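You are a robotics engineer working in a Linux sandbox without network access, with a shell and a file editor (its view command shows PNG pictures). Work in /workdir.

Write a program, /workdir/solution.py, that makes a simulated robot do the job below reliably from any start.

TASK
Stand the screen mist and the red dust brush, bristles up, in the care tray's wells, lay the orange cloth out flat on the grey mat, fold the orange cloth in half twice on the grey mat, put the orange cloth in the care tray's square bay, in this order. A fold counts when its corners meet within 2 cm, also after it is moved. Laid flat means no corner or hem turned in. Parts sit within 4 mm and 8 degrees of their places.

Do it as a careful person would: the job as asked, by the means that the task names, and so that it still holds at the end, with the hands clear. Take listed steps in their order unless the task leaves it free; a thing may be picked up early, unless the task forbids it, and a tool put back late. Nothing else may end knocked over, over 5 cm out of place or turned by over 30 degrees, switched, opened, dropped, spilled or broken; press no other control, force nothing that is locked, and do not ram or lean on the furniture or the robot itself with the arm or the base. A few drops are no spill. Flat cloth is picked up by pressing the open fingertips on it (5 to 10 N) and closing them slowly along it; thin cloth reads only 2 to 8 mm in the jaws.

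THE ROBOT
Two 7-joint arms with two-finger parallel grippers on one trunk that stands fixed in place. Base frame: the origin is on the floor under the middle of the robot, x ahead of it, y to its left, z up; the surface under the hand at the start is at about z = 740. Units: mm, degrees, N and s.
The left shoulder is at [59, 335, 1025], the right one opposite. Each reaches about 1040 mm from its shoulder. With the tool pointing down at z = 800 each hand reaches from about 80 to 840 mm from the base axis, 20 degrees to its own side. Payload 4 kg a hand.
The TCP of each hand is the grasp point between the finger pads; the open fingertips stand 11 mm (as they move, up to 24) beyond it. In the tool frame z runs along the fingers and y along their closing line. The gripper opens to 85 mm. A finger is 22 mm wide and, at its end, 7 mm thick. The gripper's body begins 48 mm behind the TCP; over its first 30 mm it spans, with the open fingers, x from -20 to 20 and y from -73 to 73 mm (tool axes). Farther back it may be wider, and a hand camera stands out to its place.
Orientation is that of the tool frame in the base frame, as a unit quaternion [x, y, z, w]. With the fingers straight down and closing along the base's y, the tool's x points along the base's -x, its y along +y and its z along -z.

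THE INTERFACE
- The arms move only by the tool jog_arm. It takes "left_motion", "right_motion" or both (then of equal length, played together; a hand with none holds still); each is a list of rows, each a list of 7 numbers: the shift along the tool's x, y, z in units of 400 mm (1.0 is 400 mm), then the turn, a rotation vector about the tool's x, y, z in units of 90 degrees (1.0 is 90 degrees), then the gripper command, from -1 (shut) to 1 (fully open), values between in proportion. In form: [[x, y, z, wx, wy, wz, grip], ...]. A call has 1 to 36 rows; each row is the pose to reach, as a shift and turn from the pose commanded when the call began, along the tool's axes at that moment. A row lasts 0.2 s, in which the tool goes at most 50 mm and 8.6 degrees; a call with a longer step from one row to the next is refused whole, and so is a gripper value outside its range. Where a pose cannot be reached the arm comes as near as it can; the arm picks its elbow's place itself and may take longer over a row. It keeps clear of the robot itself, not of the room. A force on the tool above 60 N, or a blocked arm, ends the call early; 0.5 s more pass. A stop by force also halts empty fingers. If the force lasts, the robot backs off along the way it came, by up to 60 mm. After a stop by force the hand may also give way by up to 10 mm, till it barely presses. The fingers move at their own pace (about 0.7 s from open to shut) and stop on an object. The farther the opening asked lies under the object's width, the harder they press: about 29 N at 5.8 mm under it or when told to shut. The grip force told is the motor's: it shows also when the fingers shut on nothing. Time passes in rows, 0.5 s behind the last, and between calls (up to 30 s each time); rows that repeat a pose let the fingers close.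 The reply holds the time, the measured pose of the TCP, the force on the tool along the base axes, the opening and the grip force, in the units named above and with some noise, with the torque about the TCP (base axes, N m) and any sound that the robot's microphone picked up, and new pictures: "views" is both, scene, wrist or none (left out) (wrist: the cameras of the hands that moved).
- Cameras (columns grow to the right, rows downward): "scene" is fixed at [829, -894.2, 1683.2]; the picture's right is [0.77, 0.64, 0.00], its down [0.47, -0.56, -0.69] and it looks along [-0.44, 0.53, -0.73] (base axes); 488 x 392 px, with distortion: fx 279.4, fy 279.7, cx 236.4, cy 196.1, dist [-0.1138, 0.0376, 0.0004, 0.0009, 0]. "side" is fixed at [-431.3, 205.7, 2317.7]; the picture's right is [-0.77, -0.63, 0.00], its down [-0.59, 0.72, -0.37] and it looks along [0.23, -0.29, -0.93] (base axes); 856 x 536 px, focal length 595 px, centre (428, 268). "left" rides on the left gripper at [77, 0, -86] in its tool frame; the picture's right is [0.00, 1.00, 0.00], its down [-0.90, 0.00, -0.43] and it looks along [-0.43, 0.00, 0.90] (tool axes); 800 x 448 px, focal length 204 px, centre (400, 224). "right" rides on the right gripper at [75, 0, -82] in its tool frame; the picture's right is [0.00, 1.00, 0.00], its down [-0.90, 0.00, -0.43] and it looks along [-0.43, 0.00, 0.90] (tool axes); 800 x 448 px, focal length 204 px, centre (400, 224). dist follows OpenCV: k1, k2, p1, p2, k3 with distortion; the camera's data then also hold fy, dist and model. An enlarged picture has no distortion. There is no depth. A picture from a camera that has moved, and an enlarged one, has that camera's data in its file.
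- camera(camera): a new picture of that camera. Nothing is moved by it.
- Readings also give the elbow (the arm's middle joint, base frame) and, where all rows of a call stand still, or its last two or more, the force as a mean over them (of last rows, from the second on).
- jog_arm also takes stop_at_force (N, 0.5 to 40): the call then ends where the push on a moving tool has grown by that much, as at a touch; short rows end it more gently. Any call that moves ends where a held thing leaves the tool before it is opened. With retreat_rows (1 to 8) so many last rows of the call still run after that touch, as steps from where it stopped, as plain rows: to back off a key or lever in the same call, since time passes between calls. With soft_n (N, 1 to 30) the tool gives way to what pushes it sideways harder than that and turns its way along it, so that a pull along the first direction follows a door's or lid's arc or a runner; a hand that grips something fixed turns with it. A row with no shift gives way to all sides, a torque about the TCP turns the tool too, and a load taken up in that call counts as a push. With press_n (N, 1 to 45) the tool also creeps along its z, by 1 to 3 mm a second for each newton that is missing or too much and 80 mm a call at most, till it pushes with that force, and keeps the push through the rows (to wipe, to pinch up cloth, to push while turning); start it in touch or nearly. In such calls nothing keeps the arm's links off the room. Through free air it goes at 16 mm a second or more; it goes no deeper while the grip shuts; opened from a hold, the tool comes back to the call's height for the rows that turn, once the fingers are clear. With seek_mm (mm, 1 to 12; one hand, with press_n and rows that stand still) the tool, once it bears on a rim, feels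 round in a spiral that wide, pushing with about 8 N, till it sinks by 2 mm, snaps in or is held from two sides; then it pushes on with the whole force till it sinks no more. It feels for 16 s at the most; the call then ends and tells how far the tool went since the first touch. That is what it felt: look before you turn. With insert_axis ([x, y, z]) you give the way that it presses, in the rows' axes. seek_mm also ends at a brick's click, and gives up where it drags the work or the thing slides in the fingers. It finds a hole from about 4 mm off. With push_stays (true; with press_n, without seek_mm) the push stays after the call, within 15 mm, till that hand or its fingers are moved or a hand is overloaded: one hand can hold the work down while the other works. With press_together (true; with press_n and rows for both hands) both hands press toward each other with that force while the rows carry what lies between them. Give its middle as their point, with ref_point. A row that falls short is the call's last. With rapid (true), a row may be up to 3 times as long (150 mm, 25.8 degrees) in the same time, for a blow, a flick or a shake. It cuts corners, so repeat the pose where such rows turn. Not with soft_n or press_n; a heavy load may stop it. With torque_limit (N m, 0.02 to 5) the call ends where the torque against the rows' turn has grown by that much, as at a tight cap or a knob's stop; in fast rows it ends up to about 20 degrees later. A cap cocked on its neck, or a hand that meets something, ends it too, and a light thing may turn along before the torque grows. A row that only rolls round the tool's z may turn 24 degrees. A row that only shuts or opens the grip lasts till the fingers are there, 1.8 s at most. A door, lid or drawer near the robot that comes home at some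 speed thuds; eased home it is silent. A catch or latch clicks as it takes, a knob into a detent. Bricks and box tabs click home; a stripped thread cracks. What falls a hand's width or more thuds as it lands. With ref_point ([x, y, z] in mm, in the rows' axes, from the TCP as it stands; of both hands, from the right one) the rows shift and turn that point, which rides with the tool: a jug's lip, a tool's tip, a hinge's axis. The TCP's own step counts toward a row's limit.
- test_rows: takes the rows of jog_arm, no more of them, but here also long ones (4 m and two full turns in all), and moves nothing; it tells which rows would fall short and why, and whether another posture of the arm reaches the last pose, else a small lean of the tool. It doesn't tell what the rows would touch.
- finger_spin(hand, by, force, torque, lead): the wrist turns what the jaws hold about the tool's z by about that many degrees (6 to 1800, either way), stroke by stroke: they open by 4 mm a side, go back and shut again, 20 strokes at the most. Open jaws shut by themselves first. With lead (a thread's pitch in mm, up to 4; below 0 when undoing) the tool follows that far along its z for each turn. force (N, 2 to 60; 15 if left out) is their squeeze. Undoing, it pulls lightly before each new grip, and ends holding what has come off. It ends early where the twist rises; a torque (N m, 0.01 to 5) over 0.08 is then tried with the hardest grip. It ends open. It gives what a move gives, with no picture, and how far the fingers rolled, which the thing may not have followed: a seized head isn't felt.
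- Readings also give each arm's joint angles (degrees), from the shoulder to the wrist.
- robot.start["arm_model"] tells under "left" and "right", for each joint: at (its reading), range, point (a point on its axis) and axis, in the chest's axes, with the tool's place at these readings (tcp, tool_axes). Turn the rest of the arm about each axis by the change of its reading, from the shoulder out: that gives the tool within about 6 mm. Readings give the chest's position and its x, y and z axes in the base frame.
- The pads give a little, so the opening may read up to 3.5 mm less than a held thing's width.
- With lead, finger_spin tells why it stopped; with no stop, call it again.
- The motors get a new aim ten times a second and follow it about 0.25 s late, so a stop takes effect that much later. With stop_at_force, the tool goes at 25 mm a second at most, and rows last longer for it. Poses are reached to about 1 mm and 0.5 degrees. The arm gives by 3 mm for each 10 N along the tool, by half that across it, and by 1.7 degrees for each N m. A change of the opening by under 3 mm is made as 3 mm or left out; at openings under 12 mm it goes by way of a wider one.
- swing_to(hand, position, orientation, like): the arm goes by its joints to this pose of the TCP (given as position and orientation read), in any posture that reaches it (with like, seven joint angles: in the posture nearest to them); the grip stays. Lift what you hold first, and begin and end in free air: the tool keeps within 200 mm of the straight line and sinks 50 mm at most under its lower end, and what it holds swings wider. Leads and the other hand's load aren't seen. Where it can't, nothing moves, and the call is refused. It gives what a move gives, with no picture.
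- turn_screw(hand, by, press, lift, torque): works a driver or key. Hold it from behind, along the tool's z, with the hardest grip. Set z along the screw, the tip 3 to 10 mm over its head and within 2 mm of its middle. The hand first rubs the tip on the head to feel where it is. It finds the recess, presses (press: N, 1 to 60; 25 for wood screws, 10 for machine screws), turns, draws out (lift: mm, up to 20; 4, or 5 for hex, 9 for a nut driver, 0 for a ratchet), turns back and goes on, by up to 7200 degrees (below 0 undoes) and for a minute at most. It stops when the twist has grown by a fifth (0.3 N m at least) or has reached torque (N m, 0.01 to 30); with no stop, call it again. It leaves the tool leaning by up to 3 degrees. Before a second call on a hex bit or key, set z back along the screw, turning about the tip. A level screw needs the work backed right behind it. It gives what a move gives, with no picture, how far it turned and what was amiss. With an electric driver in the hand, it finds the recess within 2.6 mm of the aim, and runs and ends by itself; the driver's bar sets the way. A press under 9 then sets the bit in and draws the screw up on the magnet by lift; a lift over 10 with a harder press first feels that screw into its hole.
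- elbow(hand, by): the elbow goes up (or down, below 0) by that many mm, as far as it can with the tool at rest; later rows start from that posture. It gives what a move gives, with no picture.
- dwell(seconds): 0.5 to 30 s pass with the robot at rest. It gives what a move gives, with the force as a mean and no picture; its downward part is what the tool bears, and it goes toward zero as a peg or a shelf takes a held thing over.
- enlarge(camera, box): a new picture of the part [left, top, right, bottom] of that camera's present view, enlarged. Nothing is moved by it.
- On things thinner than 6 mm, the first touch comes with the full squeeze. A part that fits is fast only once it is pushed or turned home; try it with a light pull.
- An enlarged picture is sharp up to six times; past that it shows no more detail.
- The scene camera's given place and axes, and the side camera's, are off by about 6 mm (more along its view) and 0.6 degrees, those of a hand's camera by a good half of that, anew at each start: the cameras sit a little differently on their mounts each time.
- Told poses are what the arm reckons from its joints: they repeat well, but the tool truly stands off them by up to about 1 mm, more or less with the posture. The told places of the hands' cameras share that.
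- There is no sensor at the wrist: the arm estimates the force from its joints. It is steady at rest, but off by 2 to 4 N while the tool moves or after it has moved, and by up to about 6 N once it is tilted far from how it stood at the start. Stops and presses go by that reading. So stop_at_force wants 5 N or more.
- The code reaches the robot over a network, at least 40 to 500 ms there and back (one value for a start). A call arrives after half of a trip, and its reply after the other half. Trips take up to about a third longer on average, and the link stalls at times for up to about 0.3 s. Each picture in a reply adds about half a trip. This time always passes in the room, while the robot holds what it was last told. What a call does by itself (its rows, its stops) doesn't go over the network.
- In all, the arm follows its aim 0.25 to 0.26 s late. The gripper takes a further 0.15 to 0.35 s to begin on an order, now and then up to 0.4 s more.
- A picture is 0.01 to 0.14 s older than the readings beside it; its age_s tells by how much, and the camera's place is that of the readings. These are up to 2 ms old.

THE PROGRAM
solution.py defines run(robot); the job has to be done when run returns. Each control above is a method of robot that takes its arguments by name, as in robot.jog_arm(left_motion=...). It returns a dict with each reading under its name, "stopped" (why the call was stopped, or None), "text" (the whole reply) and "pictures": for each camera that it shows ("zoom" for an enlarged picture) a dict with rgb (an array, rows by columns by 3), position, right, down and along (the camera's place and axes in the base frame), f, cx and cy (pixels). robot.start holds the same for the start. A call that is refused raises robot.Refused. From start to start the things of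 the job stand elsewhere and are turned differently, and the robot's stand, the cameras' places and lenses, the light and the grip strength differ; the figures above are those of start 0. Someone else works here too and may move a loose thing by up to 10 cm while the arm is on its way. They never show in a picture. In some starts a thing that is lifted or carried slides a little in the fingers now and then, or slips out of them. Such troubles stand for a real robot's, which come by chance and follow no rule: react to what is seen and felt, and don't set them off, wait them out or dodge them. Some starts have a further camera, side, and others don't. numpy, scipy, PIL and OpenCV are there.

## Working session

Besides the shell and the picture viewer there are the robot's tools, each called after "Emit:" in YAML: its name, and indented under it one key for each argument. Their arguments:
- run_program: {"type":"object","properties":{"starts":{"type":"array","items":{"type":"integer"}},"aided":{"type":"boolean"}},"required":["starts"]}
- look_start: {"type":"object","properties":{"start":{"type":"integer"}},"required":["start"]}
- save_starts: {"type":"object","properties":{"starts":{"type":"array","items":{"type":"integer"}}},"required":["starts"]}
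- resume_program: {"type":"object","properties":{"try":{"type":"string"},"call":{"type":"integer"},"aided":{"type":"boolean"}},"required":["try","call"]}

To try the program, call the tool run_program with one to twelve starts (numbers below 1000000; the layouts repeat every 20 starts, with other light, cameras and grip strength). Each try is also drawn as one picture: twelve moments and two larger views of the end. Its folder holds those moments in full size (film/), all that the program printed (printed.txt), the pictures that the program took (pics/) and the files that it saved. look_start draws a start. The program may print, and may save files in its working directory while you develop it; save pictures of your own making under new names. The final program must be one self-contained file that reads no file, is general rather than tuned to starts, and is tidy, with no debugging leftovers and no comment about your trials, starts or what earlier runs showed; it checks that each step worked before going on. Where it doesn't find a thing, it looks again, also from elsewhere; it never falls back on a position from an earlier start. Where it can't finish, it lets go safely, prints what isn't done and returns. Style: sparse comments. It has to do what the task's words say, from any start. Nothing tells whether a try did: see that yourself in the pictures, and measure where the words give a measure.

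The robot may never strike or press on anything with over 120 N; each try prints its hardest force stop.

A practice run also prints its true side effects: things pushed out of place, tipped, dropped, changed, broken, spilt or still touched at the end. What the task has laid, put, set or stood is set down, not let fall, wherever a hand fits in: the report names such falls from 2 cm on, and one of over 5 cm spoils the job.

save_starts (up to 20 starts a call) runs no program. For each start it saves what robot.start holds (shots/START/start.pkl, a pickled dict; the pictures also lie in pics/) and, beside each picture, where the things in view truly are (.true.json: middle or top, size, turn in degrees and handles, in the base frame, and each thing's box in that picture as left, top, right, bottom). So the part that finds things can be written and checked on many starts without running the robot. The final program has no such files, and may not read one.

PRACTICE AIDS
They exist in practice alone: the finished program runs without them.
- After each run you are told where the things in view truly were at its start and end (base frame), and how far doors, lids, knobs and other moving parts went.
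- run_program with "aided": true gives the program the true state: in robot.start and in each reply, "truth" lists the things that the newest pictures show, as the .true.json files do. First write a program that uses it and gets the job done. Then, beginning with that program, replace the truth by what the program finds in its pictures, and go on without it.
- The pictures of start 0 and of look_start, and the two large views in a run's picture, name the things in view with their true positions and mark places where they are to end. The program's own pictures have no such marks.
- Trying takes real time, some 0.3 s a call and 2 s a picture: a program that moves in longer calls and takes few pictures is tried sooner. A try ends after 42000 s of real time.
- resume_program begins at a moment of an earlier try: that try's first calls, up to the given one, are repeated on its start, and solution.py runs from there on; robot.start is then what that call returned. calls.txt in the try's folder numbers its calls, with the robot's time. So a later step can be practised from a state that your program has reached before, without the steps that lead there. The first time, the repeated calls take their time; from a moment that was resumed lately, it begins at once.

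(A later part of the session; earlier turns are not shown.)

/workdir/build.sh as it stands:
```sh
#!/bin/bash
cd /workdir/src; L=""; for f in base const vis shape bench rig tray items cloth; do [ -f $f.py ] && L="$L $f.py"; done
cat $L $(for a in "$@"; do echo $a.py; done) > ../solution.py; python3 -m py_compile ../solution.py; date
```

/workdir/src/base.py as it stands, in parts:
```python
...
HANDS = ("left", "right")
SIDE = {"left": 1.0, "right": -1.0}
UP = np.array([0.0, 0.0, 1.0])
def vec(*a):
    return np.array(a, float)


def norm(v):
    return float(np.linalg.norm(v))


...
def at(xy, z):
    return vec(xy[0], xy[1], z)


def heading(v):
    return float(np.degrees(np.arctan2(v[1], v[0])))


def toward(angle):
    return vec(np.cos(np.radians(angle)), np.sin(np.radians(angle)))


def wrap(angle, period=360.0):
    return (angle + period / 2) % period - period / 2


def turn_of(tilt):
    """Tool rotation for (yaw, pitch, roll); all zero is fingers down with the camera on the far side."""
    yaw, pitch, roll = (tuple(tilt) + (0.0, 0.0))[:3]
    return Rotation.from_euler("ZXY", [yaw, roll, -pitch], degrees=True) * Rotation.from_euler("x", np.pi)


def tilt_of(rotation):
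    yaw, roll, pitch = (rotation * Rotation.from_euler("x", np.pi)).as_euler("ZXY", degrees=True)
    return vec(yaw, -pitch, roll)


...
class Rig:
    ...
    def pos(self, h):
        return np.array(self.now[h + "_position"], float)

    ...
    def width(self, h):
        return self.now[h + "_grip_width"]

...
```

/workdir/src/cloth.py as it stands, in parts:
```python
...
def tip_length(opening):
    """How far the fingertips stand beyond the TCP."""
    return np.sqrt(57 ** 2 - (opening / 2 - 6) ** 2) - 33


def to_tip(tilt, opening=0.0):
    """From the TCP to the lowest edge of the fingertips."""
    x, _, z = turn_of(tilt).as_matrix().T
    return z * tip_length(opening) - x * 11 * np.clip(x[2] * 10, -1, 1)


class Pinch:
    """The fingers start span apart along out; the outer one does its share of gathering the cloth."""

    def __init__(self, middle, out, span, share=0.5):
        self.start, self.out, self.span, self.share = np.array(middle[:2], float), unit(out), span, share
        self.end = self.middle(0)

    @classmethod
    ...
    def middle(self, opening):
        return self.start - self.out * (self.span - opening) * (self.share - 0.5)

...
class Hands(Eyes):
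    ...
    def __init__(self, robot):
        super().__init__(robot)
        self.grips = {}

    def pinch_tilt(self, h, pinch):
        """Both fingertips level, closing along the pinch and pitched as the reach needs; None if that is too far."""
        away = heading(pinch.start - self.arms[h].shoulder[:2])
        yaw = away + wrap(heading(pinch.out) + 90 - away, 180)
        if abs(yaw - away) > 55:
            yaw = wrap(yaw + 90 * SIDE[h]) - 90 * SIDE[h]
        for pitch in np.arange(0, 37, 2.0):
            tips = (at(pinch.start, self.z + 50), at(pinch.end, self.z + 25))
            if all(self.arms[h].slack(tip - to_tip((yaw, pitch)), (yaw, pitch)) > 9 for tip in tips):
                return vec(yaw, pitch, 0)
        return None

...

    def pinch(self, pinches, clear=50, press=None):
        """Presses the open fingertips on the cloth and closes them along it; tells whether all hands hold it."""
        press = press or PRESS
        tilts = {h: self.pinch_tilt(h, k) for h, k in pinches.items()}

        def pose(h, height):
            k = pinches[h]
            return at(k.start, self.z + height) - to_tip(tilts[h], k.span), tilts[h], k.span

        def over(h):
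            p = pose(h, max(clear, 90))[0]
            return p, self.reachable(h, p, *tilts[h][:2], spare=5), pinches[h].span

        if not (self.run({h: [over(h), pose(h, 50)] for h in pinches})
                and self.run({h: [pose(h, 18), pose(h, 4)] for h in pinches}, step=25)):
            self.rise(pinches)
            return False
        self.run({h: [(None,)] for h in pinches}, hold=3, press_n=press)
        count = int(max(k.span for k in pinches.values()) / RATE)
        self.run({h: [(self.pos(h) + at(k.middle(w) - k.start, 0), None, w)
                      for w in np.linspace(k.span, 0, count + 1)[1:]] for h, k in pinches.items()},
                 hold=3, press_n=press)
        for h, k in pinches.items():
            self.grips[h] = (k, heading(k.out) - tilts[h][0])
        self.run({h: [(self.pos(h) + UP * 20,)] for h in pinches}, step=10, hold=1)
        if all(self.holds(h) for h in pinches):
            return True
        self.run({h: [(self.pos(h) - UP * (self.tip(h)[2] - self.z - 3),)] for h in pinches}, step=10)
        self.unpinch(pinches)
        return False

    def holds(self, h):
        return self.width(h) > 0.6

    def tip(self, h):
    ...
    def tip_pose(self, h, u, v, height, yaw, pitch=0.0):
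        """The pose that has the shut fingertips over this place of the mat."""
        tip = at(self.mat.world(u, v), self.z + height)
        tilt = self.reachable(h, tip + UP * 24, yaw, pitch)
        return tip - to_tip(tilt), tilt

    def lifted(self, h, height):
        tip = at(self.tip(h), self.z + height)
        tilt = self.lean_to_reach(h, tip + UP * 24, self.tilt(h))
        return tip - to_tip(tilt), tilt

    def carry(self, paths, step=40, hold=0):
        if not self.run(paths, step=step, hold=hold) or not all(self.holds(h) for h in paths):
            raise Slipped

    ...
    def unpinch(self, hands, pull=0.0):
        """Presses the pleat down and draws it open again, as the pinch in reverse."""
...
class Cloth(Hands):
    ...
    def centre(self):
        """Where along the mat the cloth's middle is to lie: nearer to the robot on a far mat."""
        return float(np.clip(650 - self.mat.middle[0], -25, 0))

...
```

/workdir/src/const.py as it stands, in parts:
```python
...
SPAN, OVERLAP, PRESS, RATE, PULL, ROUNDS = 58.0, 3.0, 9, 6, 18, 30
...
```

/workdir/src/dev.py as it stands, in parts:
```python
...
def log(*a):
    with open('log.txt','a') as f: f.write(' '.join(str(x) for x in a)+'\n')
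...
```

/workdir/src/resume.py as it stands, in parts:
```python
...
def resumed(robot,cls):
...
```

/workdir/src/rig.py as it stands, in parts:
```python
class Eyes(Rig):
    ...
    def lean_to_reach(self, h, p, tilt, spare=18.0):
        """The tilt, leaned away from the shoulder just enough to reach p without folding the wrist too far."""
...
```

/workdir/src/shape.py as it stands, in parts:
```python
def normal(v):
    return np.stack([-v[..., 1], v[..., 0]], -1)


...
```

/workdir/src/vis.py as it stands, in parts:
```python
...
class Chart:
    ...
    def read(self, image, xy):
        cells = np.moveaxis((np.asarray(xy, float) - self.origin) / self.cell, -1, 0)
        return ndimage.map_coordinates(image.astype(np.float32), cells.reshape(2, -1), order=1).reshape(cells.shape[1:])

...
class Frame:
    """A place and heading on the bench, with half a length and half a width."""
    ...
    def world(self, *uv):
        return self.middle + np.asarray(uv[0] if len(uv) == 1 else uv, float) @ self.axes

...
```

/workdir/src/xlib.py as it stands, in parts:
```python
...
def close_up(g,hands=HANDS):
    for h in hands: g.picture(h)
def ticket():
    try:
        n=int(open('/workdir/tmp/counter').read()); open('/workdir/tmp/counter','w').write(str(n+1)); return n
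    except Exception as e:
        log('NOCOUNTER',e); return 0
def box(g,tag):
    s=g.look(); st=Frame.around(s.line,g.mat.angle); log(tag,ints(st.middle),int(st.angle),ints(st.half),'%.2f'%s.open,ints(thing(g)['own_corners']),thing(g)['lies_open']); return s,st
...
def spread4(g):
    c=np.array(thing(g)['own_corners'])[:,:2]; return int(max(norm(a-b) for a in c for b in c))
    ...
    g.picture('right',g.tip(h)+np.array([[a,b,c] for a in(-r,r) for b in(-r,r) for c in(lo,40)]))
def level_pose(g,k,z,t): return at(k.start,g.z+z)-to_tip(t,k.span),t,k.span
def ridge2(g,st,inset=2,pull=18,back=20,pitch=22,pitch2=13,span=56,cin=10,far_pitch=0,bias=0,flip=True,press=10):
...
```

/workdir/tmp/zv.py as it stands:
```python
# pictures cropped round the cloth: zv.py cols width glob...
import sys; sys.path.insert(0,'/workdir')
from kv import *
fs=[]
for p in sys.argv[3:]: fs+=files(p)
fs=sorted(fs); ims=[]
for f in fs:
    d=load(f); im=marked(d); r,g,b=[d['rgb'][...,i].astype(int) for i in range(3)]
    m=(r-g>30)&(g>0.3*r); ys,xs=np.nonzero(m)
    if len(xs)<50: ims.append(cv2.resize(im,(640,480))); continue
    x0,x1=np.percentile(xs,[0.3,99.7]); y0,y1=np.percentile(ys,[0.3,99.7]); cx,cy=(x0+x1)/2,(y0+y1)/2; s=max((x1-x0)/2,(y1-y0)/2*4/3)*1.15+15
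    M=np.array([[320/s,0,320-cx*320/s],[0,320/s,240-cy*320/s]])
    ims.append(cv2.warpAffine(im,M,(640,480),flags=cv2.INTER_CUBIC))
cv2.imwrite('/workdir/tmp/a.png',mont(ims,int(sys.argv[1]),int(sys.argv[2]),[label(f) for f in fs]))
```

View /workdir/tmp/a.png

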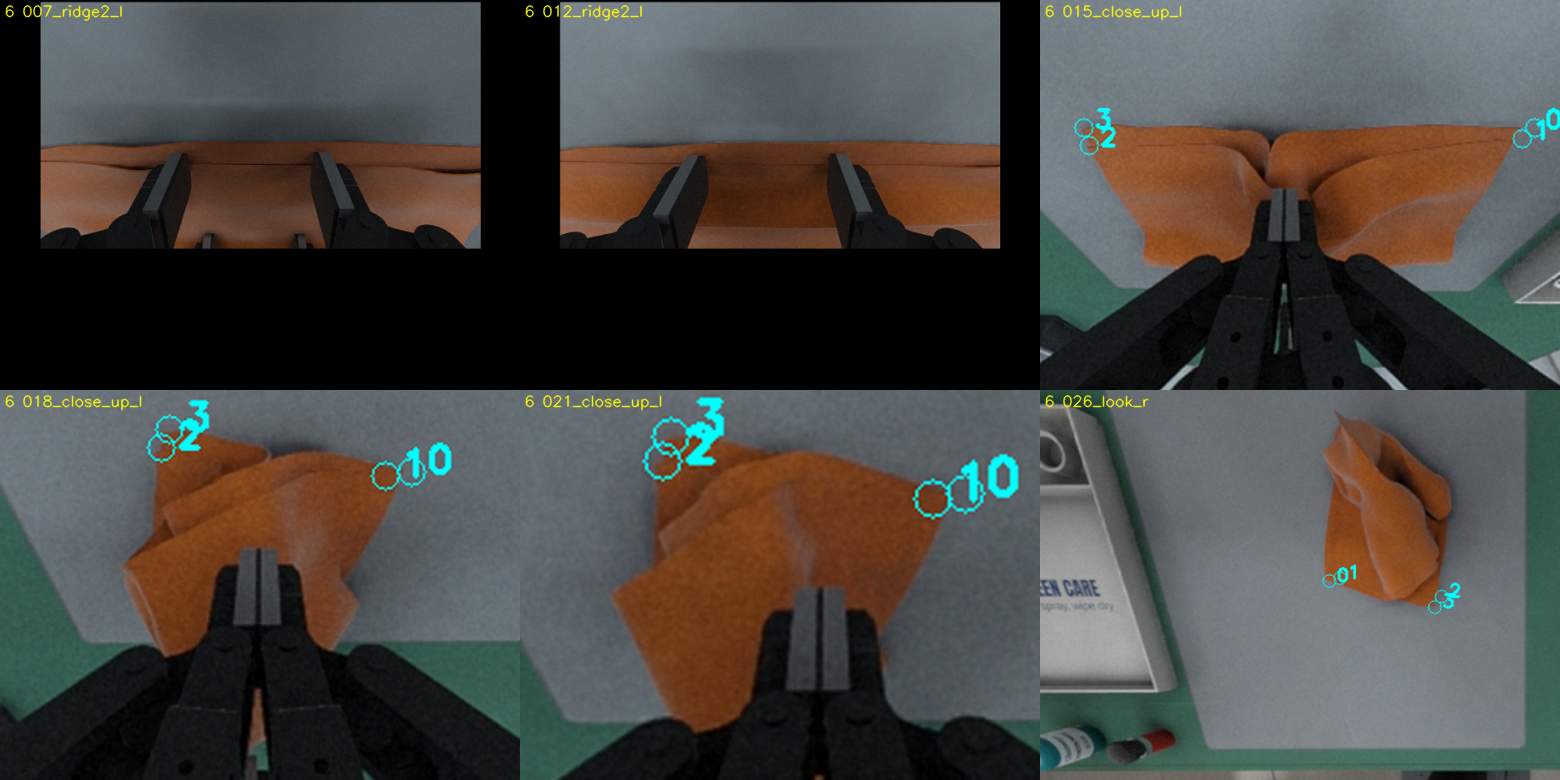

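```bash
cd /workdir; grep -h -e '!!' -e STOP runs/023_start6/log.txt | sed 's/.*\]\] [0-9.]*//' | cut -c1-330; grep -h -i -e "can't take" -e "STOP" runs/012_start16/log.txt | cut -c1-400 | head; cat runs/023_start6/printed.txt | head
```

```text
 !! left hand out of reach,approached as far as the arm can: row 3 (row 3: the arm would meet the robot's body; short by 1.0 mm and 1.0 degrees)
 STOP stopped in row 7 (right hand): the held thing left the tool; the comma
 !! left hand out of reach,approached as far as the arm can: row 2 (row 2: the arm would meet the other arm; short by 12.0 mm and 1.0 degrees)
 !! left hand out of reach,approached as far as the arm can: row 3 (row 3: the arm would meet the other arm; short by 19.0 mm and 0.0 degrees)
 !! left hand out of reach,approached as far as the arm can: row 2 (row 2: the arm would meet the other arm; short by 17.0 mm and 1.0 degrees)
#34 77.7s/482 jog_ stretch<lay_away | l [424,120,1081] [-22,8,0] w2.0 F[1,-6,0] | r [425,-218,1082] [-31,8,0] w2.0 F[0,4,-1] C[[420,-55,909],[434,131,1048],[409,-51,964],[419,-214,1035]] 0.22 STOP stopped in row 19 (right hand): the force on the tool changed by as mu
#47 105.4s/796 jog_ stretch<lay_away | l [423,72,1082] [-29,8,0] w2.4 F[2,-5,1] | r [422,-166,1082] [60,8,0] w2.7 F[0,4,0] C[[406,-49,889],[421,90,1039],[371,-45,972],[427,-218,1022]] 0.23 STOP stopped in row 13 (right hand): the force on the tool changed by as mu
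#60 131.6s/1106 jog_ stretch<lay_away | l [423,44,1083] [2,9,-1] w2.4 F[2,-8,0] | r [420,-131,1082] [61,9,1] w1.5 F[-1,4,0] C[[414,-110,1052],[424,56,1048],[522,22,869],[450,-107,800]] 0.18 STOP stopped in row 3 (right hand): the force on the tool changed by as muc
#73 158.4s/1441 jog_ stretch<lay_away | l [421,54,1080] [-60,7,0] w3.6 F[1,-3,0] | r [424,-149,1082] [40,8,0] w2.0 F[1,3,0] C[[426,-151,1055],[418,76,1063],[429,37,912],[418,-88,829]] 0.14 STOP stopped in row 7 (left hand): the force on the tool changed by as much
#87 187.8s/1772 jog_ let_go<recover | l [636,35,785] [43,0,-1] w50.0 F[1,0,-1] | r [636,-127,784] [62,2,1] w50.0 F[0,1,1] C[[483,-118,743],[538,108,741],[588,80,744],[628,-137,742]] 0.46 !! left hand out of reach,approached as far as the arm can: row 1 (row 1: the arm can't take that pose from this posture; short by 0.0 mm and 3.0 degree !! right hand out of reach,approached as far as the arm can:
#98 207.6s/1987 jog_ stretch<lay_away | l [420,58,1082] [-60,8,0] w2.4 F[2,-4,2] | r [426,-159,1082] [-18,8,0] w2.4 F[0,3,0] C[[448,-140,809],[429,89,864],[421,59,1040],[400,-168,1051]] 0.16 STOP stopped in row 8 (right hand): the force on the tool changed by as muc
#111 233.1s/2269 jog_ stretch<lay_away | l [420,45,1081] [-60,8,0] w2.0 F[-1,-4,-1] | r [426,-149,1082] [-14,8,1] w2.7 F[1,3,-1] C[[431,-171,811],[477,41,865],[425,34,1059],[396,-159,1072]] 0.15 STOP stopped in row 4 (left hand): the force on the tool changed by as much
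#146 307.6s/3304 jog_ stretch<lay_away | l [425,64,1083] [13,8,0] w2.4 F[1,-2,-1] | r [422,-149,1082] [60,8,0] w2.4 F[0,2,-1] C[[354,-107,926],[407,75,1045],[377,60,1057],[402,-108,1031]] 0.34 STOP stopped in row 7 (left hand): the force on the tool changed by as much
#159 337.7s/4031 jog_ let_go<recover | l [639,60,778] [-60,-1,1] w50.3 F[0,0,1] | r [636,-103,788] [1,1,3] w50.0 F[0,-1,-1] C[[614,63,741],[501,-10,741],[493,-124,741],[682,-56,741]] 0.39 !! right hand out of reach,approached as far as the arm can: row 1 (row 1: the arm can't take that pose from this posture; short by 0.0 mm and 5.0 degre
```

```bash
cd /workdir; head -24 runs/013_start6/log.txt | cut -c1-170 | grep -v -e enla -e came; python3 - <<'EOF'
s=open('src/cloth.py').read()
a=s.index('    def pinch(self'); b=s.index('    def holds(self')
s=s[:a]+'''    def pinch(self, pinches, clear=50, press=None):
        """Presses the open fingertips on the cloth and closes them along it; tells whether all hands hold it."""
        press = press or PRESS
        tilts = {h: self.pinch_tilt(h, k) for h, k in pinches.items()}

        def pose(h, height):
            k = pinches[h]
            return at(k.start - k.nudge, self.z + height) - to_tip(tilts[h], k.span), tilts[h], k.span

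        def over(h):
            p = pose(h, max(clear, 90))[0]
            return p, self.lean_to_reach(h, p, tilts[h], spare=5), pinches[h].span

        if not (self.run({h: [over(h), pose(h, 50)] for h in pinches})
                and self.run({h: [pose(h, 18), pose(h, 4)] for h in pinches}, step=25)):
            self.rise(pinches)
            return False
        self.run({h: [(None,)] * 4 + [(self.pos(h) + at(k.nudge, 0),)] for h, k in pinches.items()}, step=3, press_n=press)
        for _ in range(3):
            wide = {h: min(self.width(h), k.span) for h, k in pinches.items()}
            shares = np.linspace(1, 0, int(max(wide.values()) / RATE) + 2)[1:]
            if self.run({h: [(self.pos(h) + at(k.middle(w) - k.middle(wide[h]), 0), None, w) for w in shares * wide[h]]
                         for h, k in pinches.items()}, hold=3, press_n=press):
                break
        for h, k in pinches.items():
            self.grips[h] = (k, heading(k.out) - tilts[h][0])
        self.run({h: [(self.pos(h) + UP * 20,)] for h in pinches}, step=10, hold=1)
        if all(self.holds(h) for h in pinches):
            return True
        self.run({h: [(self.pos(h) - UP * (self.tip(h)[2] - self.z - 3),)] for h in pinches}, step=10)
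        self.unpinch(pinches)
        return False

'''+s[b:]
s=s.replace('''    def __init__(self, middle, out, span, share=0.5):
''','''    def __init__(self, middle, out, span, share=0.5, tilt=None, nudge=(0.0, 0.0)):
''').replace('''        self.end = self.middle(0)
''','''        self.end, self.tilt, self.nudge = self.middle(0), tilt, np.array(nudge)
''').replace('''        away = heading(pinch.start - self.arms[h].shoulder[:2])
        yaw = away''','''        if pinch.tilt is not None:
            return pinch.tilt
        away = heading(pinch.start - self.arms[h].shoulder[:2])
        yaw = away''')
open('src/cloth.py','w').write(s)
open('src/fold.py','w').write('''

def rolled(tilt, way, angle):
    """The tilt with the wrist swung toward way, about the fingertips."""
    turned = tilt_of(Rotation.from_rotvec(at(normal(way), 0) * angle, degrees=True) * turn_of(tilt))
    turned[0] = tilt[0] + wrap(turned[0] - tilt[0])
    return turned


class Folder(Cloth):

    def lay_down(self, ends, tilts, way, hang, roll, floor):
        """Lets the cloth hang from the hands, trails it along way till the fingertips are at ends, and slips them off."""
        def pose(h, back, height, share, opening=None):
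            tip = at(ends[h] - way * back, floor + height)
            tilt = rolled(tilts[h], way, roll * share)
            tilt = self.lean_to_reach(h, tip + UP * 24, tilt, spare=12)
            return tip - turn_of(tilt).apply([0, 0, tip_length(opening or 0)]), tilt, opening

        low = 8 + roll / 5
        self.carry({h: [self.lifted(h, hang + 5)] for h in ends}, step=20)
        self.carry({h: [pose(h, hang + 35, hang + 30, 0)] for h in ends}, step=25, hold=1)
        WATCH(self)
        self.carry({h: [pose(h, hang + 15, hang - 5, 0), pose(h, 45, 45, 0.7), pose(h, 20, low + 10, 1), pose(h, 0, low, 1)]
                    for h in ends}, step=20)
        WATCH(self)
        rise = np.sin(np.radians(roll)) / 2
        self.run({h: [pose(h, -w / 2, low + w * rise, 1, w) for w in (10, 20, 30, 40, 50)]
                  + [pose(h, -back, low + 50 * rise + up, 1, 50) for back, up in ((25, 0), (45, 15), (60, 50))]
                  for h in ends}, step=12)
        self.grips = {}

    def fold_once(self, square, span):
        """Lifts the cloth by the ends of its middle line and lays it down to the left."""
        along, across = square.axes
        pinches = {h: Pinch(square.world(SIDE[h] * (square.half[0] - 14), 0), across, span) for h in HANDS}
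        far = self.pinch_tilt("left", pinches["left"])
        pinches["right"].tilt = vec(square.angle, far[1] * 0.7, 0)
        self.run({h: [(at(k.start - vec(60, -SIDE[h] * 110), self.z + 220),)] for h, k in pinches.items()})
        if not self.pinch(pinches):
            return False
        length = norm(pinches["left"].end - pinches["right"].end)
        ends = {h: self.mat.world(self.centre() + SIDE[h] * length / 2, 50) for h in HANDS}
        tilts = {h: vec(self.mat.angle, self.tilt(h)[1], 0) for h in HANDS}
        self.lay_down(ends, tilts, self.mat.axes[1], square.half[1] - span / 2, 0, self.z)
        return True

    def fold_again(self, strip, span, lean=18, land=4, nudge=13, bias=0, roll=35):
        """Lifts the doubled cloth across its middle and lays it down toward the robot."""
        along, across = strip.axes
        pinches = {"left": Pinch(strip.world(bias, strip.half[1] - 5), along, span, tilt=vec(strip.angle + 90, -14, 0)),
                   "right": Pinch(strip.world(bias, -strip.half[1] - land + nudge), along, span,
                                  tilt=vec(strip.angle - 90, -lean, 0), nudge=across * nudge)}
        self.run({h: [(at(k.start + across * SIDE[h] * 70, self.z + 200), k.tilt)] for h, k in pinches.items()})
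        if not self.pinch(pinches):
            return False
        WATCH(self)
        length = norm(self.tip("left") - self.tip("right"))
        u = np.clip(540 - self.mat.middle[0], -130, 20)
        ends = {h: self.mat.world(u, SIDE[h] * length / 2) for h in HANDS}
        tilts = {h: k.tilt + vec(self.mat.angle - strip.angle, 0, 0) for h, k in pinches.items()}
        self.lay_down(ends, tilts, -self.mat.axes[0], strip.half[0] - span / 2, roll, self.z)
        return True
''')
s=open('src/xlib.py').read()
s=s[:s.index('def level_pose')]+'''def WATCH(g): close_up(g,[h for h in g.grips][-1:])
'''
open('src/xlib.py','w').write(s)
EOF
sed -i 's/items cloth; do/items cloth fold; do/' build.sh
cat > src/exp12.py <<'EOF'

def run(robot):
    g=resumed(robot,Folder); m=g.mat; n=ticket(); log('TICKET',n)
    s,sq=box(g,'START')
    log(g.fold_once(sq,56))
    s,st=box(g,'FOLD1')
    log(g.fold_again(st,56))
    s,sq=box(g,'FOLD2'); log('SPREAD',spread4(g))
EOF
./build.sh dev resume xlib exp12 guard
```

```text
resume keys ['stopped', 'text', 'time_s', 'left_position', 'left_orientation', 'left_contact_force', 'left_ft_torque', 'left_grip_width', 'left_grip_force', 'left_joint a
resumed 012_start6:76
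TICKET 0
#1 170.9s/1678 jog_ look<box | l [427,144,1060] [0,8,0] w85.1 F[-1,-2,0] | r [428,-186,1060] [0,8,0] w85.1 F[-1,-2,0] C[[676,152,743],[402,150,741],[400,-139,741],[677,-1
START [542, 6] 0 [139, 148] 0.94 [[676, 152, 743], [402, 150, 741], [400, -139, 741], [677, -131, 741]] 0.93
#4 175.6s/1695 jog_ touch_down<ease | l [433,136,811] [-90,0,0] w45.2 F[0,1,1] | r [432,-124,811] [90,0,0] w45.2 F[0,-1,-4] C[[676,152,743],[402,150,741],[400,-139,741],[
#5 177.5s/1704 jog_ touch_down<ease | l [433,136,767] [-90,0,0] w45.2 F[1,0,-1] | r [433,-124,767] [90,0,0] w45.2 F[0,1,-1] C[[676,152,743],[402,150,741],[400,-139,741],[
#6 178.9s/1715 jog_ touch_down<ease | l [434,136,763] [-90,0,0] w45.5 F[-1,1,7] T-0.25 r-0.2 | r [434,-124,763] [90,0,0] w45.5 F[-1,0,7] T-0.13 r0.2 C[[676,152,743],[402,
#7 181.0s/1737 jog_ ease | l [421,135,757] [-90,0,1] w70.4 F[1,0,5] T0.03 r0.7 | r [423,-124,757] [90,0,0] w71.3 F[1,0,6] T-0.47 r-0.5 C[[676,152,743],[391,149,741],[391,
#8 182.2s/1745 jog_ ease | l [421,136,794] [-90,0,0] w70.0 F[0,0,0] | r [421,-124,794] [90,0,0] w70.0 F[-1,-1,-1] C[[676,152,743],[391,149,741],[391,-138,741],[677,-131,7
#9 185.8s/1754 jog_ look<box | l [428,143,1060] [0,8,0] w84.8 F[0,-2,-1] | r [428,-186,1060] [0,8,0] w85.1 F[0,-2,-3] C[[676,152,743],[391,149,741],[391,-138,741],[677,-1
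EASED [537, 6] 0 [144, 148] 0.96 [[676, 152, 743], [391, 149, 741], [391, -138, 741], [677, -131, 741]] 0.96
   PINCH left start [537, 140] out 0 span 56 share 0.5 tilt [-89.97298462   0.           0.        ]
   PINCH right start [537, -128] out 0 span 56 share 0.5 tilt [90.02701538  0.          0.        ]
#12 189.6s/1766 jog_ pinch | l [536,140,809] [-90,0,0] w56.0 F[0,0,0] | r [536,-129,809] [90,0,0] w56.0 F[-1,0,-1] C[[676,152,743],[391,149,741],[391,-138,741],[677,-131,
#13 190.9s/1772 jog_ pinch | l [536,140,763] [-90,0,0] w56.0 F[1,1,0] | r [536,-128,763] [90,0,0] w56.0 F[0,1,0] C[[676,152,743],[391,149,741],[391,-138,741],[677,-131,74
#14 192.3s/1784 jog_ pinch | l [537,140,761] [-90,0,0] w56.9 F[-1,3,11] T-0.44 r0.2 | r [536,-128,762] [90,0,0] w56.3 F[-2,-2,9] T0.08 r-0.2 C[[676,152,743],[391,149,741]
#15 202.9s/1918 jog_ pinch | l [535,138,766] [-90,0,0] w6.5 F[-5,2,9] T-0.19 r0.0 | r [536,-127,766] [90,1,0] w6.5 F[-2,-1,9] T0.07 r-0.2 C[[654,156,741],[401,151,741],[4
#16 204.6s/1940 jog_ pinch | l [536,140,781] [-90,0,0] w2.0 F[0,0,-1] | r [536,-128,779] [90,0,0] w2.0 F[0,-1,-1] C[[655,156,741],[408,153,741],[407,-143,741],[656,-134,7
>> pinch True
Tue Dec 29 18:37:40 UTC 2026
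```

Emit:
resume_program:
  try: "013_start6"
  call: 87
  aided: true

```text
start 6: the program ran to its end; ended at 255 s after 32 calls; force stops 0; side effects: none; picture: runs/024_start6/film.png
truly, at the start (base frame, mm): screen mist middle [343.0, 343.0, 785.0], turned -81.0 degrees; red dust brush middle [344.0, 250.0, 768.0], turned -147.0 degrees; orange cloth middle [411.0, -296.0, 762.0], its own corners [[423.0, -301.0, 741.0], [411.0, -393.0, 741.0], [399.0, -279.0, 807.0], [459.0, -199.0, 741.0]], 24% lying open; grey mat top [518.0, 5.0, 740.0], turned -90.0 degrees; care tray's square bay top [507.0, 315.0, 744.0], turned -90.0 degrees; care tray middle [538.0, 315.0, 755.0], turned -90.0 degrees; white charging lead middle [617.0, -360.0, 742.0]
truly, at the end (base frame, mm): screen mist middle [343.0, 343.0, 785.0], turned -81.0 degrees; red dust brush middle [344.0, 250.0, 768.0], turned -147.0 degrees; orange cloth middle [587.0, 15.0, 745.0], its own corners [[633.0, 171.0, 741.0], [651.0, 123.0, 741.0], [664.0, -128.0, 741.0], [660.0, -118.0, 742.0]], 49% lying open; grey mat top [518.0, 5.0, 740.0], turned -90.0 degrees; care tray's square bay top [507.0, 315.0, 744.0], turned -90.0 degrees; care tray middle [538.0, 315.0, 755.0], turned -90.0 degrees; white charging lead middle [617.0, -360.0, 742.0]
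```

```bash
cd /workdir; r=024; tail -n +3 runs/${r}_start6/log.txt | grep -v -e enla -e came | cut -c1-330; python3 tmp/zv.py 4 440 $r'_start6/k*close*' $r'_start6/k*look_r.pkl'
```

```text
TICKET 4
#1 187.3s/85 jog_ look<box | l [427,143,1060] [0,8,0] w84.8 F[0,-1,-1] | r [426,-186,1061] [0,8,0] w85.1 F[0,-1,-2] C[[676,152,743],[391,149,741],[391,-138,741],[677,-131,741]] 0.96
START [537, 6] 0 [144, 148] 0.96 [[676, 152, 743], [391, 149, 741], [391, -138, 741], [677, -131, 741]] 0.96
#4 190.4s/94 jog_ fold_once | l [606,115,960] [0,8,0] w84.8 F[0,0,0] | r [348,-104,960] [0,8,0] w85.1 F[-1,0,-2] C[[676,152,743],[391,149,741],[391,-138,741],[677,-131,741]] 0.96
   PINCH left start [667, 6] out 90 span 56 share 0.5 tilt [0.02895412 0.         0.        ]
   PINCH right start [406, 6] out 90 span 56 share 0.5 tilt [0.02895412 0.         0.        ]
#5 193.3s/103 jog_ pinch<fold_once | l [667,5,810] [0,0,0] w56.0 F[0,1,0] | r [407,5,809] [0,0,0] w56.0 F[0,0,-2] C[[676,152,743],[391,149,741],[391,-138,741],[677,-131,741]] 0.96
#6 194.5s/108 jog_ pinch<fold_once | l [668,6,764] [0,0,0] w56.0 F[0,0,1] | r [406,6,764] [0,0,0] w56.0 F[0,1,1] C[[676,152,743],[391,149,741],[391,-138,741],[677,-131,741]] 0.96
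#7 196.1s/123 jog_ pinch<fold_once | l [668,6,761] [0,0,0] w56.3 F[-2,0,9] T0.22 r-0.0 | r [406,6,761] [0,0,0] w56.9 F[-2,-1,9] T-0.04 r0.0 C[[676,152,743],[391,149,741],[391,-138,741],[677,-131,741]] 0.96
#8 204.5s/224 jog_ pinch<fold_once | l [670,6,766] [0,1,0] w5.2 F[1,0,9] T-0.01 r-0.1 | r [408,7,766] [0,0,0] w5.2 F[-1,1,9] T-0.01 r0.2 C[[682,135,744],[391,118,741],[384,-119,741],[676,-123,741]] 0.86
#9 205.7s/238 jog_ pinch<fold_once | l [668,6,779] [0,0,0] w2.0 F[0,0,-1] | r [406,5,780] [0,0,0] w0.0 F[0,0,-1] C[[682,131,744],[391,114,741],[385,-121,741],[677,-119,741]] 0.85 STOP stopped in row 3 (right hand): the held thing left the tool; the comma
#10 206.7s/250 jog_ pinch<fold_once | l [668,6,766] [0,0,0] w2.0 F[-1,1,2] | r [406,5,766] [0,0,0] w0.0 F[0,0,0] C[[683,131,744],[391,114,741],[385,-121,741],[677,-119,741]] 0.85
#11 208.1s/267 jog_ unpinch<pinch | l [668,6,766] [0,0,0] w2.0 F[-2,1,5] T-0.21 r0.1 | r [406,6,766] [0,0,0] w0.0 F[0,-2,5] T0.19 r-0.1 C[[683,131,744],[391,114,741],[385,-121,741],[677,-119,741]] 0.85
#12 212.8s/321 jog_ unpinch<pinch | l [667,6,760] [0,0,0] w61.6 F[0,1,4] T-0.14 r0.0 | r [406,6,760] [0,0,0] w61.9 F[-3,0,5] T0.10 r0.0 C[[683,131,741],[391,114,741],[385,-120,741],[677,-121,741]] 0.86
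#13 214.0s/329 jog_ unpinch<pinch | l [667,6,788] [0,0,0] w61.6 F[-1,1,0] | r [406,6,788] [0,0,0] w61.6 F[0,0,-2] C[[683,131,741],[391,114,741],[385,-121,741],[677,-121,741]] 0.86
>> pinch False
False
#14 216.9s/336 jog_ look<box | l [426,143,1060] [0,8,0] w85.1 F[0,-2,0] | r [428,-186,1060] [0,8,0] w85.1 F[0,-1,-1] C[[683,131,741],[391,114,741],[385,-121,741],[677,-121,741]] 0.86
FOLD1 [537, 3] -1 [147, 136] 0.87 [[683, 131, 741], [391, 114, 741], [385, -121, 741], [677, -121, 741]] 0.86
#17 221.2s/350 jog_ fold_again | l [542,204,940] [89,-14,0] w85.1 F[0,1,0] | r [532,-194,939] [-91,-18,0] w85.1 F[0,-1,0] C[[683,131,741],[391,114,741],[385,-121,741],[677,-121,741]] 0.86
   PINCH left start [540, 134] out -1 span 56 share 0.5 tilt [ 88.78039705 -14.           0.        ]
   PINCH right start [534, -124] out -1 span 56 share 0.5 tilt [-91.21960295 -18.           0.        ]
#18 222.8s/355 jog_ pinch<fold_again | l [539,127,811] [89,-14,0] w56.3 F[0,-1,1] | r [534,-134,811] [-92,-18,0] w56.3 F[0,0,0] C[[683,131,741],[391,114,741],[385,-121,741],[677,-121,741]] 0.86
#19 224.0s/359 jog_ pinch<fold_again | l [540,128,766] [89,-14,0] w56.3 F[1,0,1] | r [534,-132,766] [-91,-18,0] w56.3 F[-2,-1,1] C[[683,131,741],[391,114,741],[385,-121,741],[677,-121,741]] 0.86
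#20 226.3s/379 jog_ pinch<fold_again | l [540,128,762] [89,-14,0] w56.9 F[-1,1,9] T-0.07 r-0.2 | r [536,-120,762] [-91,-18,0] w56.9 F[-2,-6,4] T0.25 r0.1 C[[683,131,741],[391,114,741],[388,-123,741],[675,-121,741]] 0.84
#21 236.3s/495 jog_ pinch<fold_again | l [540,127,766] [89,-14,0] w5.9 F[-2,0,10] T0.06 r0.0 | r [534,-118,767] [-91,-18,0] w2.0 F[-3,-3,10] T0.15 r0.2 C[[652,163,741],[415,132,741],[410,-139,741],[660,-126,741]] 0.82
#22 238.1s/511 jog_ pinch<fold_again | l [539,128,782] [89,-14,0] w2.0 F[0,0,0] | r [534,-118,782] [-91,-18,0] w2.0 F[0,-2,-3] C[[642,166,741],[415,132,741],[412,-139,741],[658,-123,741]] 0.8
>> pinch True
#24 240.0s/529 jog_ carry<lay_down | l [539,127,890] [89,-14,0] w2.0 F[1,0,0] | r [535,-118,891] [-91,-18,0] w2.0 F[0,0,-1] C[[571,172,769],[553,125,745],[502,-135,744],[552,-103,741]] 0.24
#25 242.2s/548 jog_ carry<lay_down | l [691,137,912] [90,-14,0] w2.0 F[0,-1,0] | r [691,-131,911] [-90,-18,0] w2.0 F[0,1,-2] C[[695,170,787],[692,135,767],[681,-131,757],[678,-108,761]] 0.17
#27 246.7s/591 jog_ carry<lay_down | l [524,137,774] [90,-14,-35] w2.0 F[0,-5,1] | r [524,-132,773] [-90,-18,35] w2.0 F[0,-2,-2] C[[642,169,741],[659,120,741],[668,-128,741],[663,-121,742]] 0.46
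#29 250.1s/608 jog_ lay_down<fold_again | l [466,135,836] [90,-14,-35] w49.7 F[0,-4,1] | r [466,-130,835] [-90,-18,35] w50.0 F[-2,-2,-3] C[[633,171,741],[651,123,741],[664,-128,741],[660,-118,742]] 0.49
True
#30 255.0s/618 jog_ look<box | l [427,144,1060] [0,8,0] w85.1 F[1,0,-1] | r [427,-185,1060] [0,8,0] w84.8 F[0,0,-2] C[[633,171,741],[651,123,741],[664,-128,741],[660,-118,742]] 0.49
FOLD2 [587, 19] 2 [74, 150] 0.48 [[633, 171, 741], [651, 123, 741], [664, -128, 741], [660, -118, 742]] 0.49
SPREAD 300
```

View /workdir/tmp/a.png

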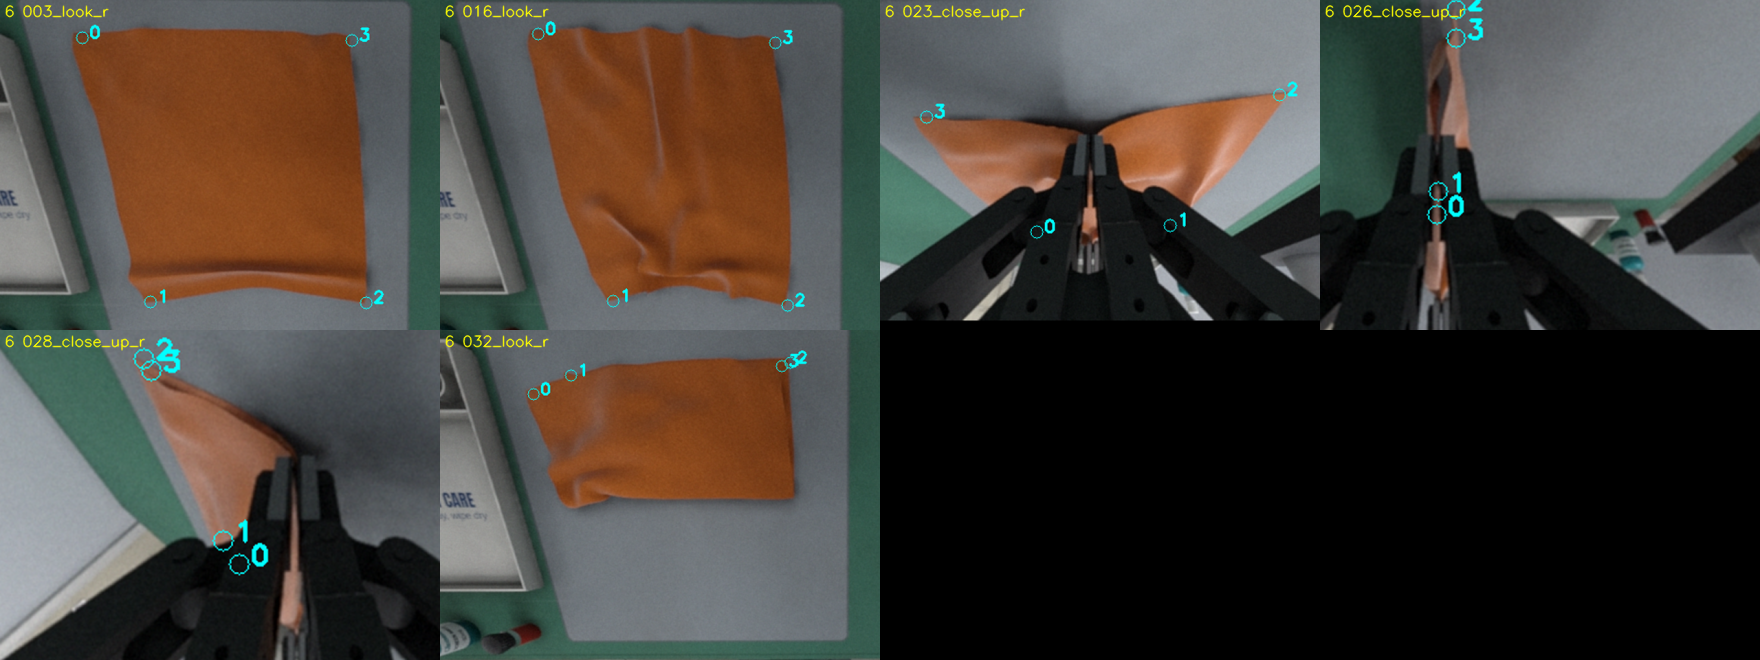

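```bash
cd /workdir; python3 - <<'EOF'
s=open('src/fold.py').read()
a=s.index('    def fold_once'); b=s.index('    def fold_again')
s=s[:a]+'''    def fold_once(self, square, span):
        """Lifts the cloth by the ends of its middle line, turns it a quarter and lays it down to the left."""
        along, across = square.axes
        middle = max(square.half[0] - square.half[1], -12)
        pinches = {h: Pinch(square.world(middle, SIDE[h] * (square.half[1] - 14)), along, span,
                            tilt=vec(square.angle + 90, 0, 0)) for h in HANDS}
        if not self.pinch(pinches):
            return False
        length, hang = norm(self.tip("left") - self.tip("right")), square.half[1] - span / 2
        self.carry({h: [self.lifted(h, hang + 45)] for h in HANDS}, step=20)
        self.carry({h: [self.tip_pose(h, *(vec(self.centre(), -60) + toward(turn) * SIDE[h] * length / 2), hang + 45,
                                      self.mat.angle + turn) for turn in np.linspace(square.angle - self.mat.angle + 75, 0, 6)]
                    for h in HANDS}, step=30)
        ends = {h: self.mat.world(self.centre() + SIDE[h] * length / 2, 50) for h in HANDS}
        self.lay_down(ends, {h: vec(self.mat.angle, 0, 0) for h in HANDS}, self.mat.axes[1], hang, 0, self.z)
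        return True

'''+s[b:]
s=s.replace('''        self.carry({h: [self.lifted(h, hang + 5)] for h in ends}, step=20)
''','').replace('''        WATCH(self)
        length = norm(self.tip("left") - self.tip("right"))
''','''        WATCH(self)
        self.carry({h: [self.lifted(h, strip.half[0] - span / 2 + 5)] for h in HANDS}, step=20)
        length = norm(self.tip("left") - self.tip("right"))
''')
open('src/fold.py','w').write(s)
EOF
cat > src/exp12.py <<'EOF'

def run(robot):
    g=resumed(robot,Folder); m=g.mat; n=ticket(); log('TICKET',n)
    sq=Frame((537,6),0,(144,148))
    if not g.fold_once(sq,56): return
    s,st=box(g,'FOLD1')
    if not g.fold_again(st,56): return
    s,sq=box(g,'FOLD2'); log('SPREAD',spread4(g))
EOF
./build.sh dev resume xlib exp12 guard
```

```text
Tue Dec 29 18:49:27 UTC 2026
```

Emit:
resume_program:
  try: "013_start6"
  call: 87
  aided: true

```text
start 6: the program ran to its end; ended at 256 s after 31 calls; force stops 0; side effects: none; picture: runs/025_start6/film.png
truly, at the start (base frame, mm): screen mist middle [343.0, 343.0, 785.0], turned -81.0 degrees; red dust brush middle [344.0, 250.0, 768.0], turned -147.0 degrees; orange cloth middle [411.0, -296.0, 762.0], its own corners [[423.0, -301.0, 741.0], [411.0, -393.0, 741.0], [399.0, -279.0, 807.0], [459.0, -199.0, 741.0]], 24% lying open; grey mat top [518.0, 5.0, 740.0], turned -90.0 degrees; care tray's square bay top [507.0, 315.0, 744.0], turned -90.0 degrees; care tray middle [538.0, 315.0, 755.0], turned -90.0 degrees; white charging lead middle [617.0, -360.0, 742.0]
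truly, at the end (base frame, mm): screen mist middle [343.0, 343.0, 785.0], turned -81.0 degrees; red dust brush middle [344.0, 250.0, 768.0], turned -147.0 degrees; orange cloth middle [593.0, 5.0, 746.0], its own corners [[658.0, -61.0, 744.0], [661.0, -71.0, 742.0], [663.0, -71.0, 741.0], [637.0, -61.0, 741.0]], 26% lying open; grey mat top [518.0, 5.0, 740.0], turned -90.0 degrees; care tray's square bay top [507.0, 315.0, 744.0], turned -90.0 degrees; care tray middle [538.0, 315.0, 755.0], turned -90.0 degrees; white charging lead middle [617.0, -360.0, 742.0]
```

```bash
cd /workdir; r=025; tail -n +3 runs/${r}_start6/log.txt | grep -v -e enla -e came | cut -c1-300; python3 tmp/zv.py 4 440 $r'_start6/k*close*' $r'_start6/k*look_r.pkl'
```

```text
TICKET 5
   PINCH left start [533, 140] out 0 span 56 share 0.5 tilt [90.  0.  0.]
   PINCH right start [533, -128] out 0 span 56 share 0.5 tilt [90.  0.  0.]
#1 189.5s/7 jog_ pinch<fold_once | l [531,141,809] [90,0,0] w56.0 F[1,0,-1] | r [532,-129,809] [90,0,0] w56.0 F[0,-2,-1] C[[676,152,743],[391,149,741],[391,-138,741],[677,-131,741]] 0.96
#2 190.7s/12 jog_ pinch<fold_once | l [533,140,763] [90,0,0] w56.0 F[0,1,0] | r [533,-128,764] [90,0,0] w56.0 F[-2,0,-1] C[[676,152,743],[391,149,741],[391,-138,741],[677,-131,741]] 0.96
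#3 192.3s/23 jog_ pinch<fold_once | l [534,139,761] [90,0,0] w56.9 F[-2,0,8] T0.37 r0.2 | r [533,-128,761] [90,0,0] w56.9 F[-2,-2,9] T0.09 r-0.0 C[[676,152,743],[391,149,741],[391,-138,741],[677,-131,741]] 0.95
#4 199.7s/110 jog_ pinch<fold_once | l [537,138,766] [90,0,-1] w2.0 F[2,0,9] T-0.12 r-0.6 | r [534,-126,766] [90,0,0] w2.0 F[-1,0,9] T-0.08 r0.0 C[[634,165,741],[411,156,741],[404,-140,741],[661,-125,741]] 0.83
#5 200.9s/127 jog_ pinch<fold_once | l [533,139,781] [90,0,0] w2.0 F[0,-1,0] | r [533,-128,779] [90,0,0] w2.0 F[-1,1,-3] C[[632,166,743],[411,156,741],[404,-139,741],[657,-123,741]] 0.82
>> pinch True
#6 203.2s/154 jog_ carry<fold_once | l [533,139,929] [90,0,0] w2.0 F[0,-2,-1] | r [532,-128,928] [90,0,0] w2.0 F[0,0,-2] C[[540,165,798],[520,154,777],[515,-140,775],[519,-116,780]] 0.1
#7 207.0s/199 jog_ carry<fold_once | l [655,-56,928] [0,4,-3] w2.0 F[-7,0,1] | r [387,-56,928] [0,1,0] w2.0 F[6,0,-1] C[[681,-72,800],[670,-37,776],[378,-52,773],[400,-54,782]] 0.1
#8 208.2s/213 jog_ carry<lay_down | l [648,-99,913] [-1,7,-5] w2.0 F[-4,0,1] | r [382,-101,914] [0,0,0] w2.0 F[5,-1,-3] C[[677,-102,785],[666,-77,761],[371,-80,760],[394,-84,768]] 0.13
#10 212.1s/264 jog_ carry<lay_down | l [651,56,773] [0,0,0] w2.0 F[-3,-1,1] | r [384,53,772] [0,0,0] w2.0 F[2,-2,-2] C[[679,-43,741],[665,-73,741],[374,-77,741],[390,-72,742]] 0.46
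#12 215.5s/289 jog_ lay_down<fold_once | l [650,113,818] [0,0,0] w49.7 F[0,0,1] | r [383,114,819] [0,0,0] w50.4 F[0,-2,-2] C[[680,-44,741],[666,-72,741],[375,-72,741],[393,-67,742]] 0.52
#13 218.9s/295 jog_ look<box | l [428,144,1061] [0,8,0] w85.1 F[0,0,1] | r [427,-186,1060] [0,8,0] w85.1 F[1,-1,-3] C[[680,-44,741],[666,-72,741],[375,-72,741],[393,-67,742]] 0.52
FOLD1 [529, 0] 0 [153, 74] 0.51 [[680, -44, 741], [666, -72, 741], [375, -72, 741], [393, -67, 742]] 0.52
#16 222.9s/304 jog_ fold_again | l [529,138,940] [90,-14,0] w85.1 F[0,0,1] | r [529,-135,940] [-90,-18,0] w85.1 F[-1,0,-1] C[[680,-44,741],[666,-72,741],[375,-72,741],[393,-67,742]] 0.52
   PINCH left start [529, 69] out 0 span 56 share 0.5 tilt [ 89.98420679 -14.           0.        ]
   PINCH right start [529, -65] out 0 span 56 share 0.5 tilt [-90.01579321 -18.           0.        ]
#17 224.3s/307 jog_ pinch<fold_again | l [528,63,812] [90,-14,0] w56.3 F[0,0,1] | r [529,-73,812] [-90,-18,0] w56.3 F[0,0,-1] C[[680,-44,741],[666,-72,741],[375,-72,741],[393,-67,742]] 0.52
#18 225.5s/312 jog_ pinch<fold_again | l [529,62,766] [90,-14,0] w56.3 F[0,0,1] | r [528,-75,766] [-90,-18,0] w56.3 F[-2,-2,1] C[[680,-44,741],[666,-72,741],[375,-72,741],[393,-67,742]] 0.52
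#19 227.9s/329 jog_ pinch<fold_again | l [529,61,763] [90,-14,0] w56.9 F[-2,3,9] T0.10 r-0.1 | r [530,-63,763] [-90,-18,0] w56.9 F[0,-7,6] T-0.12 r0.2 C[[680,-44,741],[665,-72,741],[376,-72,741],[394,-67,742]] 0.51
#20 237.9s/443 jog_ pinch<fold_again | l [530,60,767] [90,-14,0] w6.5 F[-1,0,9] T-0.12 r-0.2 | r [529,-60,767] [-90,-18,0] w7.2 F[-3,-1,10] T0.38 r-0.0 C[[658,-55,744],[650,-77,741],[394,-72,741],[414,-60,742]] 0.41
#21 239.6s/469 jog_ pinch<fold_again | l [529,61,783] [90,-14,0] w2.0 F[0,0,1] | r [528,-60,781] [-90,-18,0] w2.3 F[-1,0,-1] C[[651,-59,745],[650,-77,741],[401,-74,741],[427,-70,742]] 0.44
>> pinch True
#23 241.6s/493 jog_ carry<fold_again | l [529,62,896] [90,-14,0] w2.0 F[1,-1,1] | r [528,-60,897] [-90,-18,0] w2.3 F[-1,0,-2] C[[555,-62,754],[550,-75,742],[500,-77,741],[513,-69,767]] 0.14
#24 244.0s/522 jog_ carry<lay_down | l [697,69,917] [90,-15,0] w2.0 F[0,-6,1] | r [696,-63,918] [-90,-18,0] w2.3 F[-1,4,0] C[[719,-54,771],[717,-70,761],[695,-70,756],[697,-65,784]] 0.1
#26 247.9s/578 jog_ carry<lay_down | l [525,71,775] [90,-15,-35] w2.0 F[0,-15,2] | r [527,-64,775] [-90,-19,35] w2.3 F[-2,7,-1] C[[665,-49,744],[672,-64,742],[672,-66,741],[643,-58,741]] 0.25
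#28 251.3s/603 jog_ lay_down<fold_again | l [466,79,834] [90,-13,-35] w49.7 F[0,-4,0] | r [465,-76,834] [-90,-17,35] w50.0 F[-2,-2,-3] C[[658,-61,744],[661,-71,742],[663,-71,741],[637,-61,741]] 0.26
#29 256.0s/616 jog_ look<box | l [428,142,1061] [0,8,0] w85.1 F[1,-1,0] | r [428,-185,1060] [0,8,0] w85.1 F[-1,0,-1] C[[658,-61,744],[661,-71,742],[663,-71,741],[637,-61,741]] 0.26
FOLD2 [594, 7] -5 [75, 73] 0.25 [[658, -61, 744], [661, -71, 742], [663, -71, 741], [637, -61, 741]] 0.26
SPREAD 27
```

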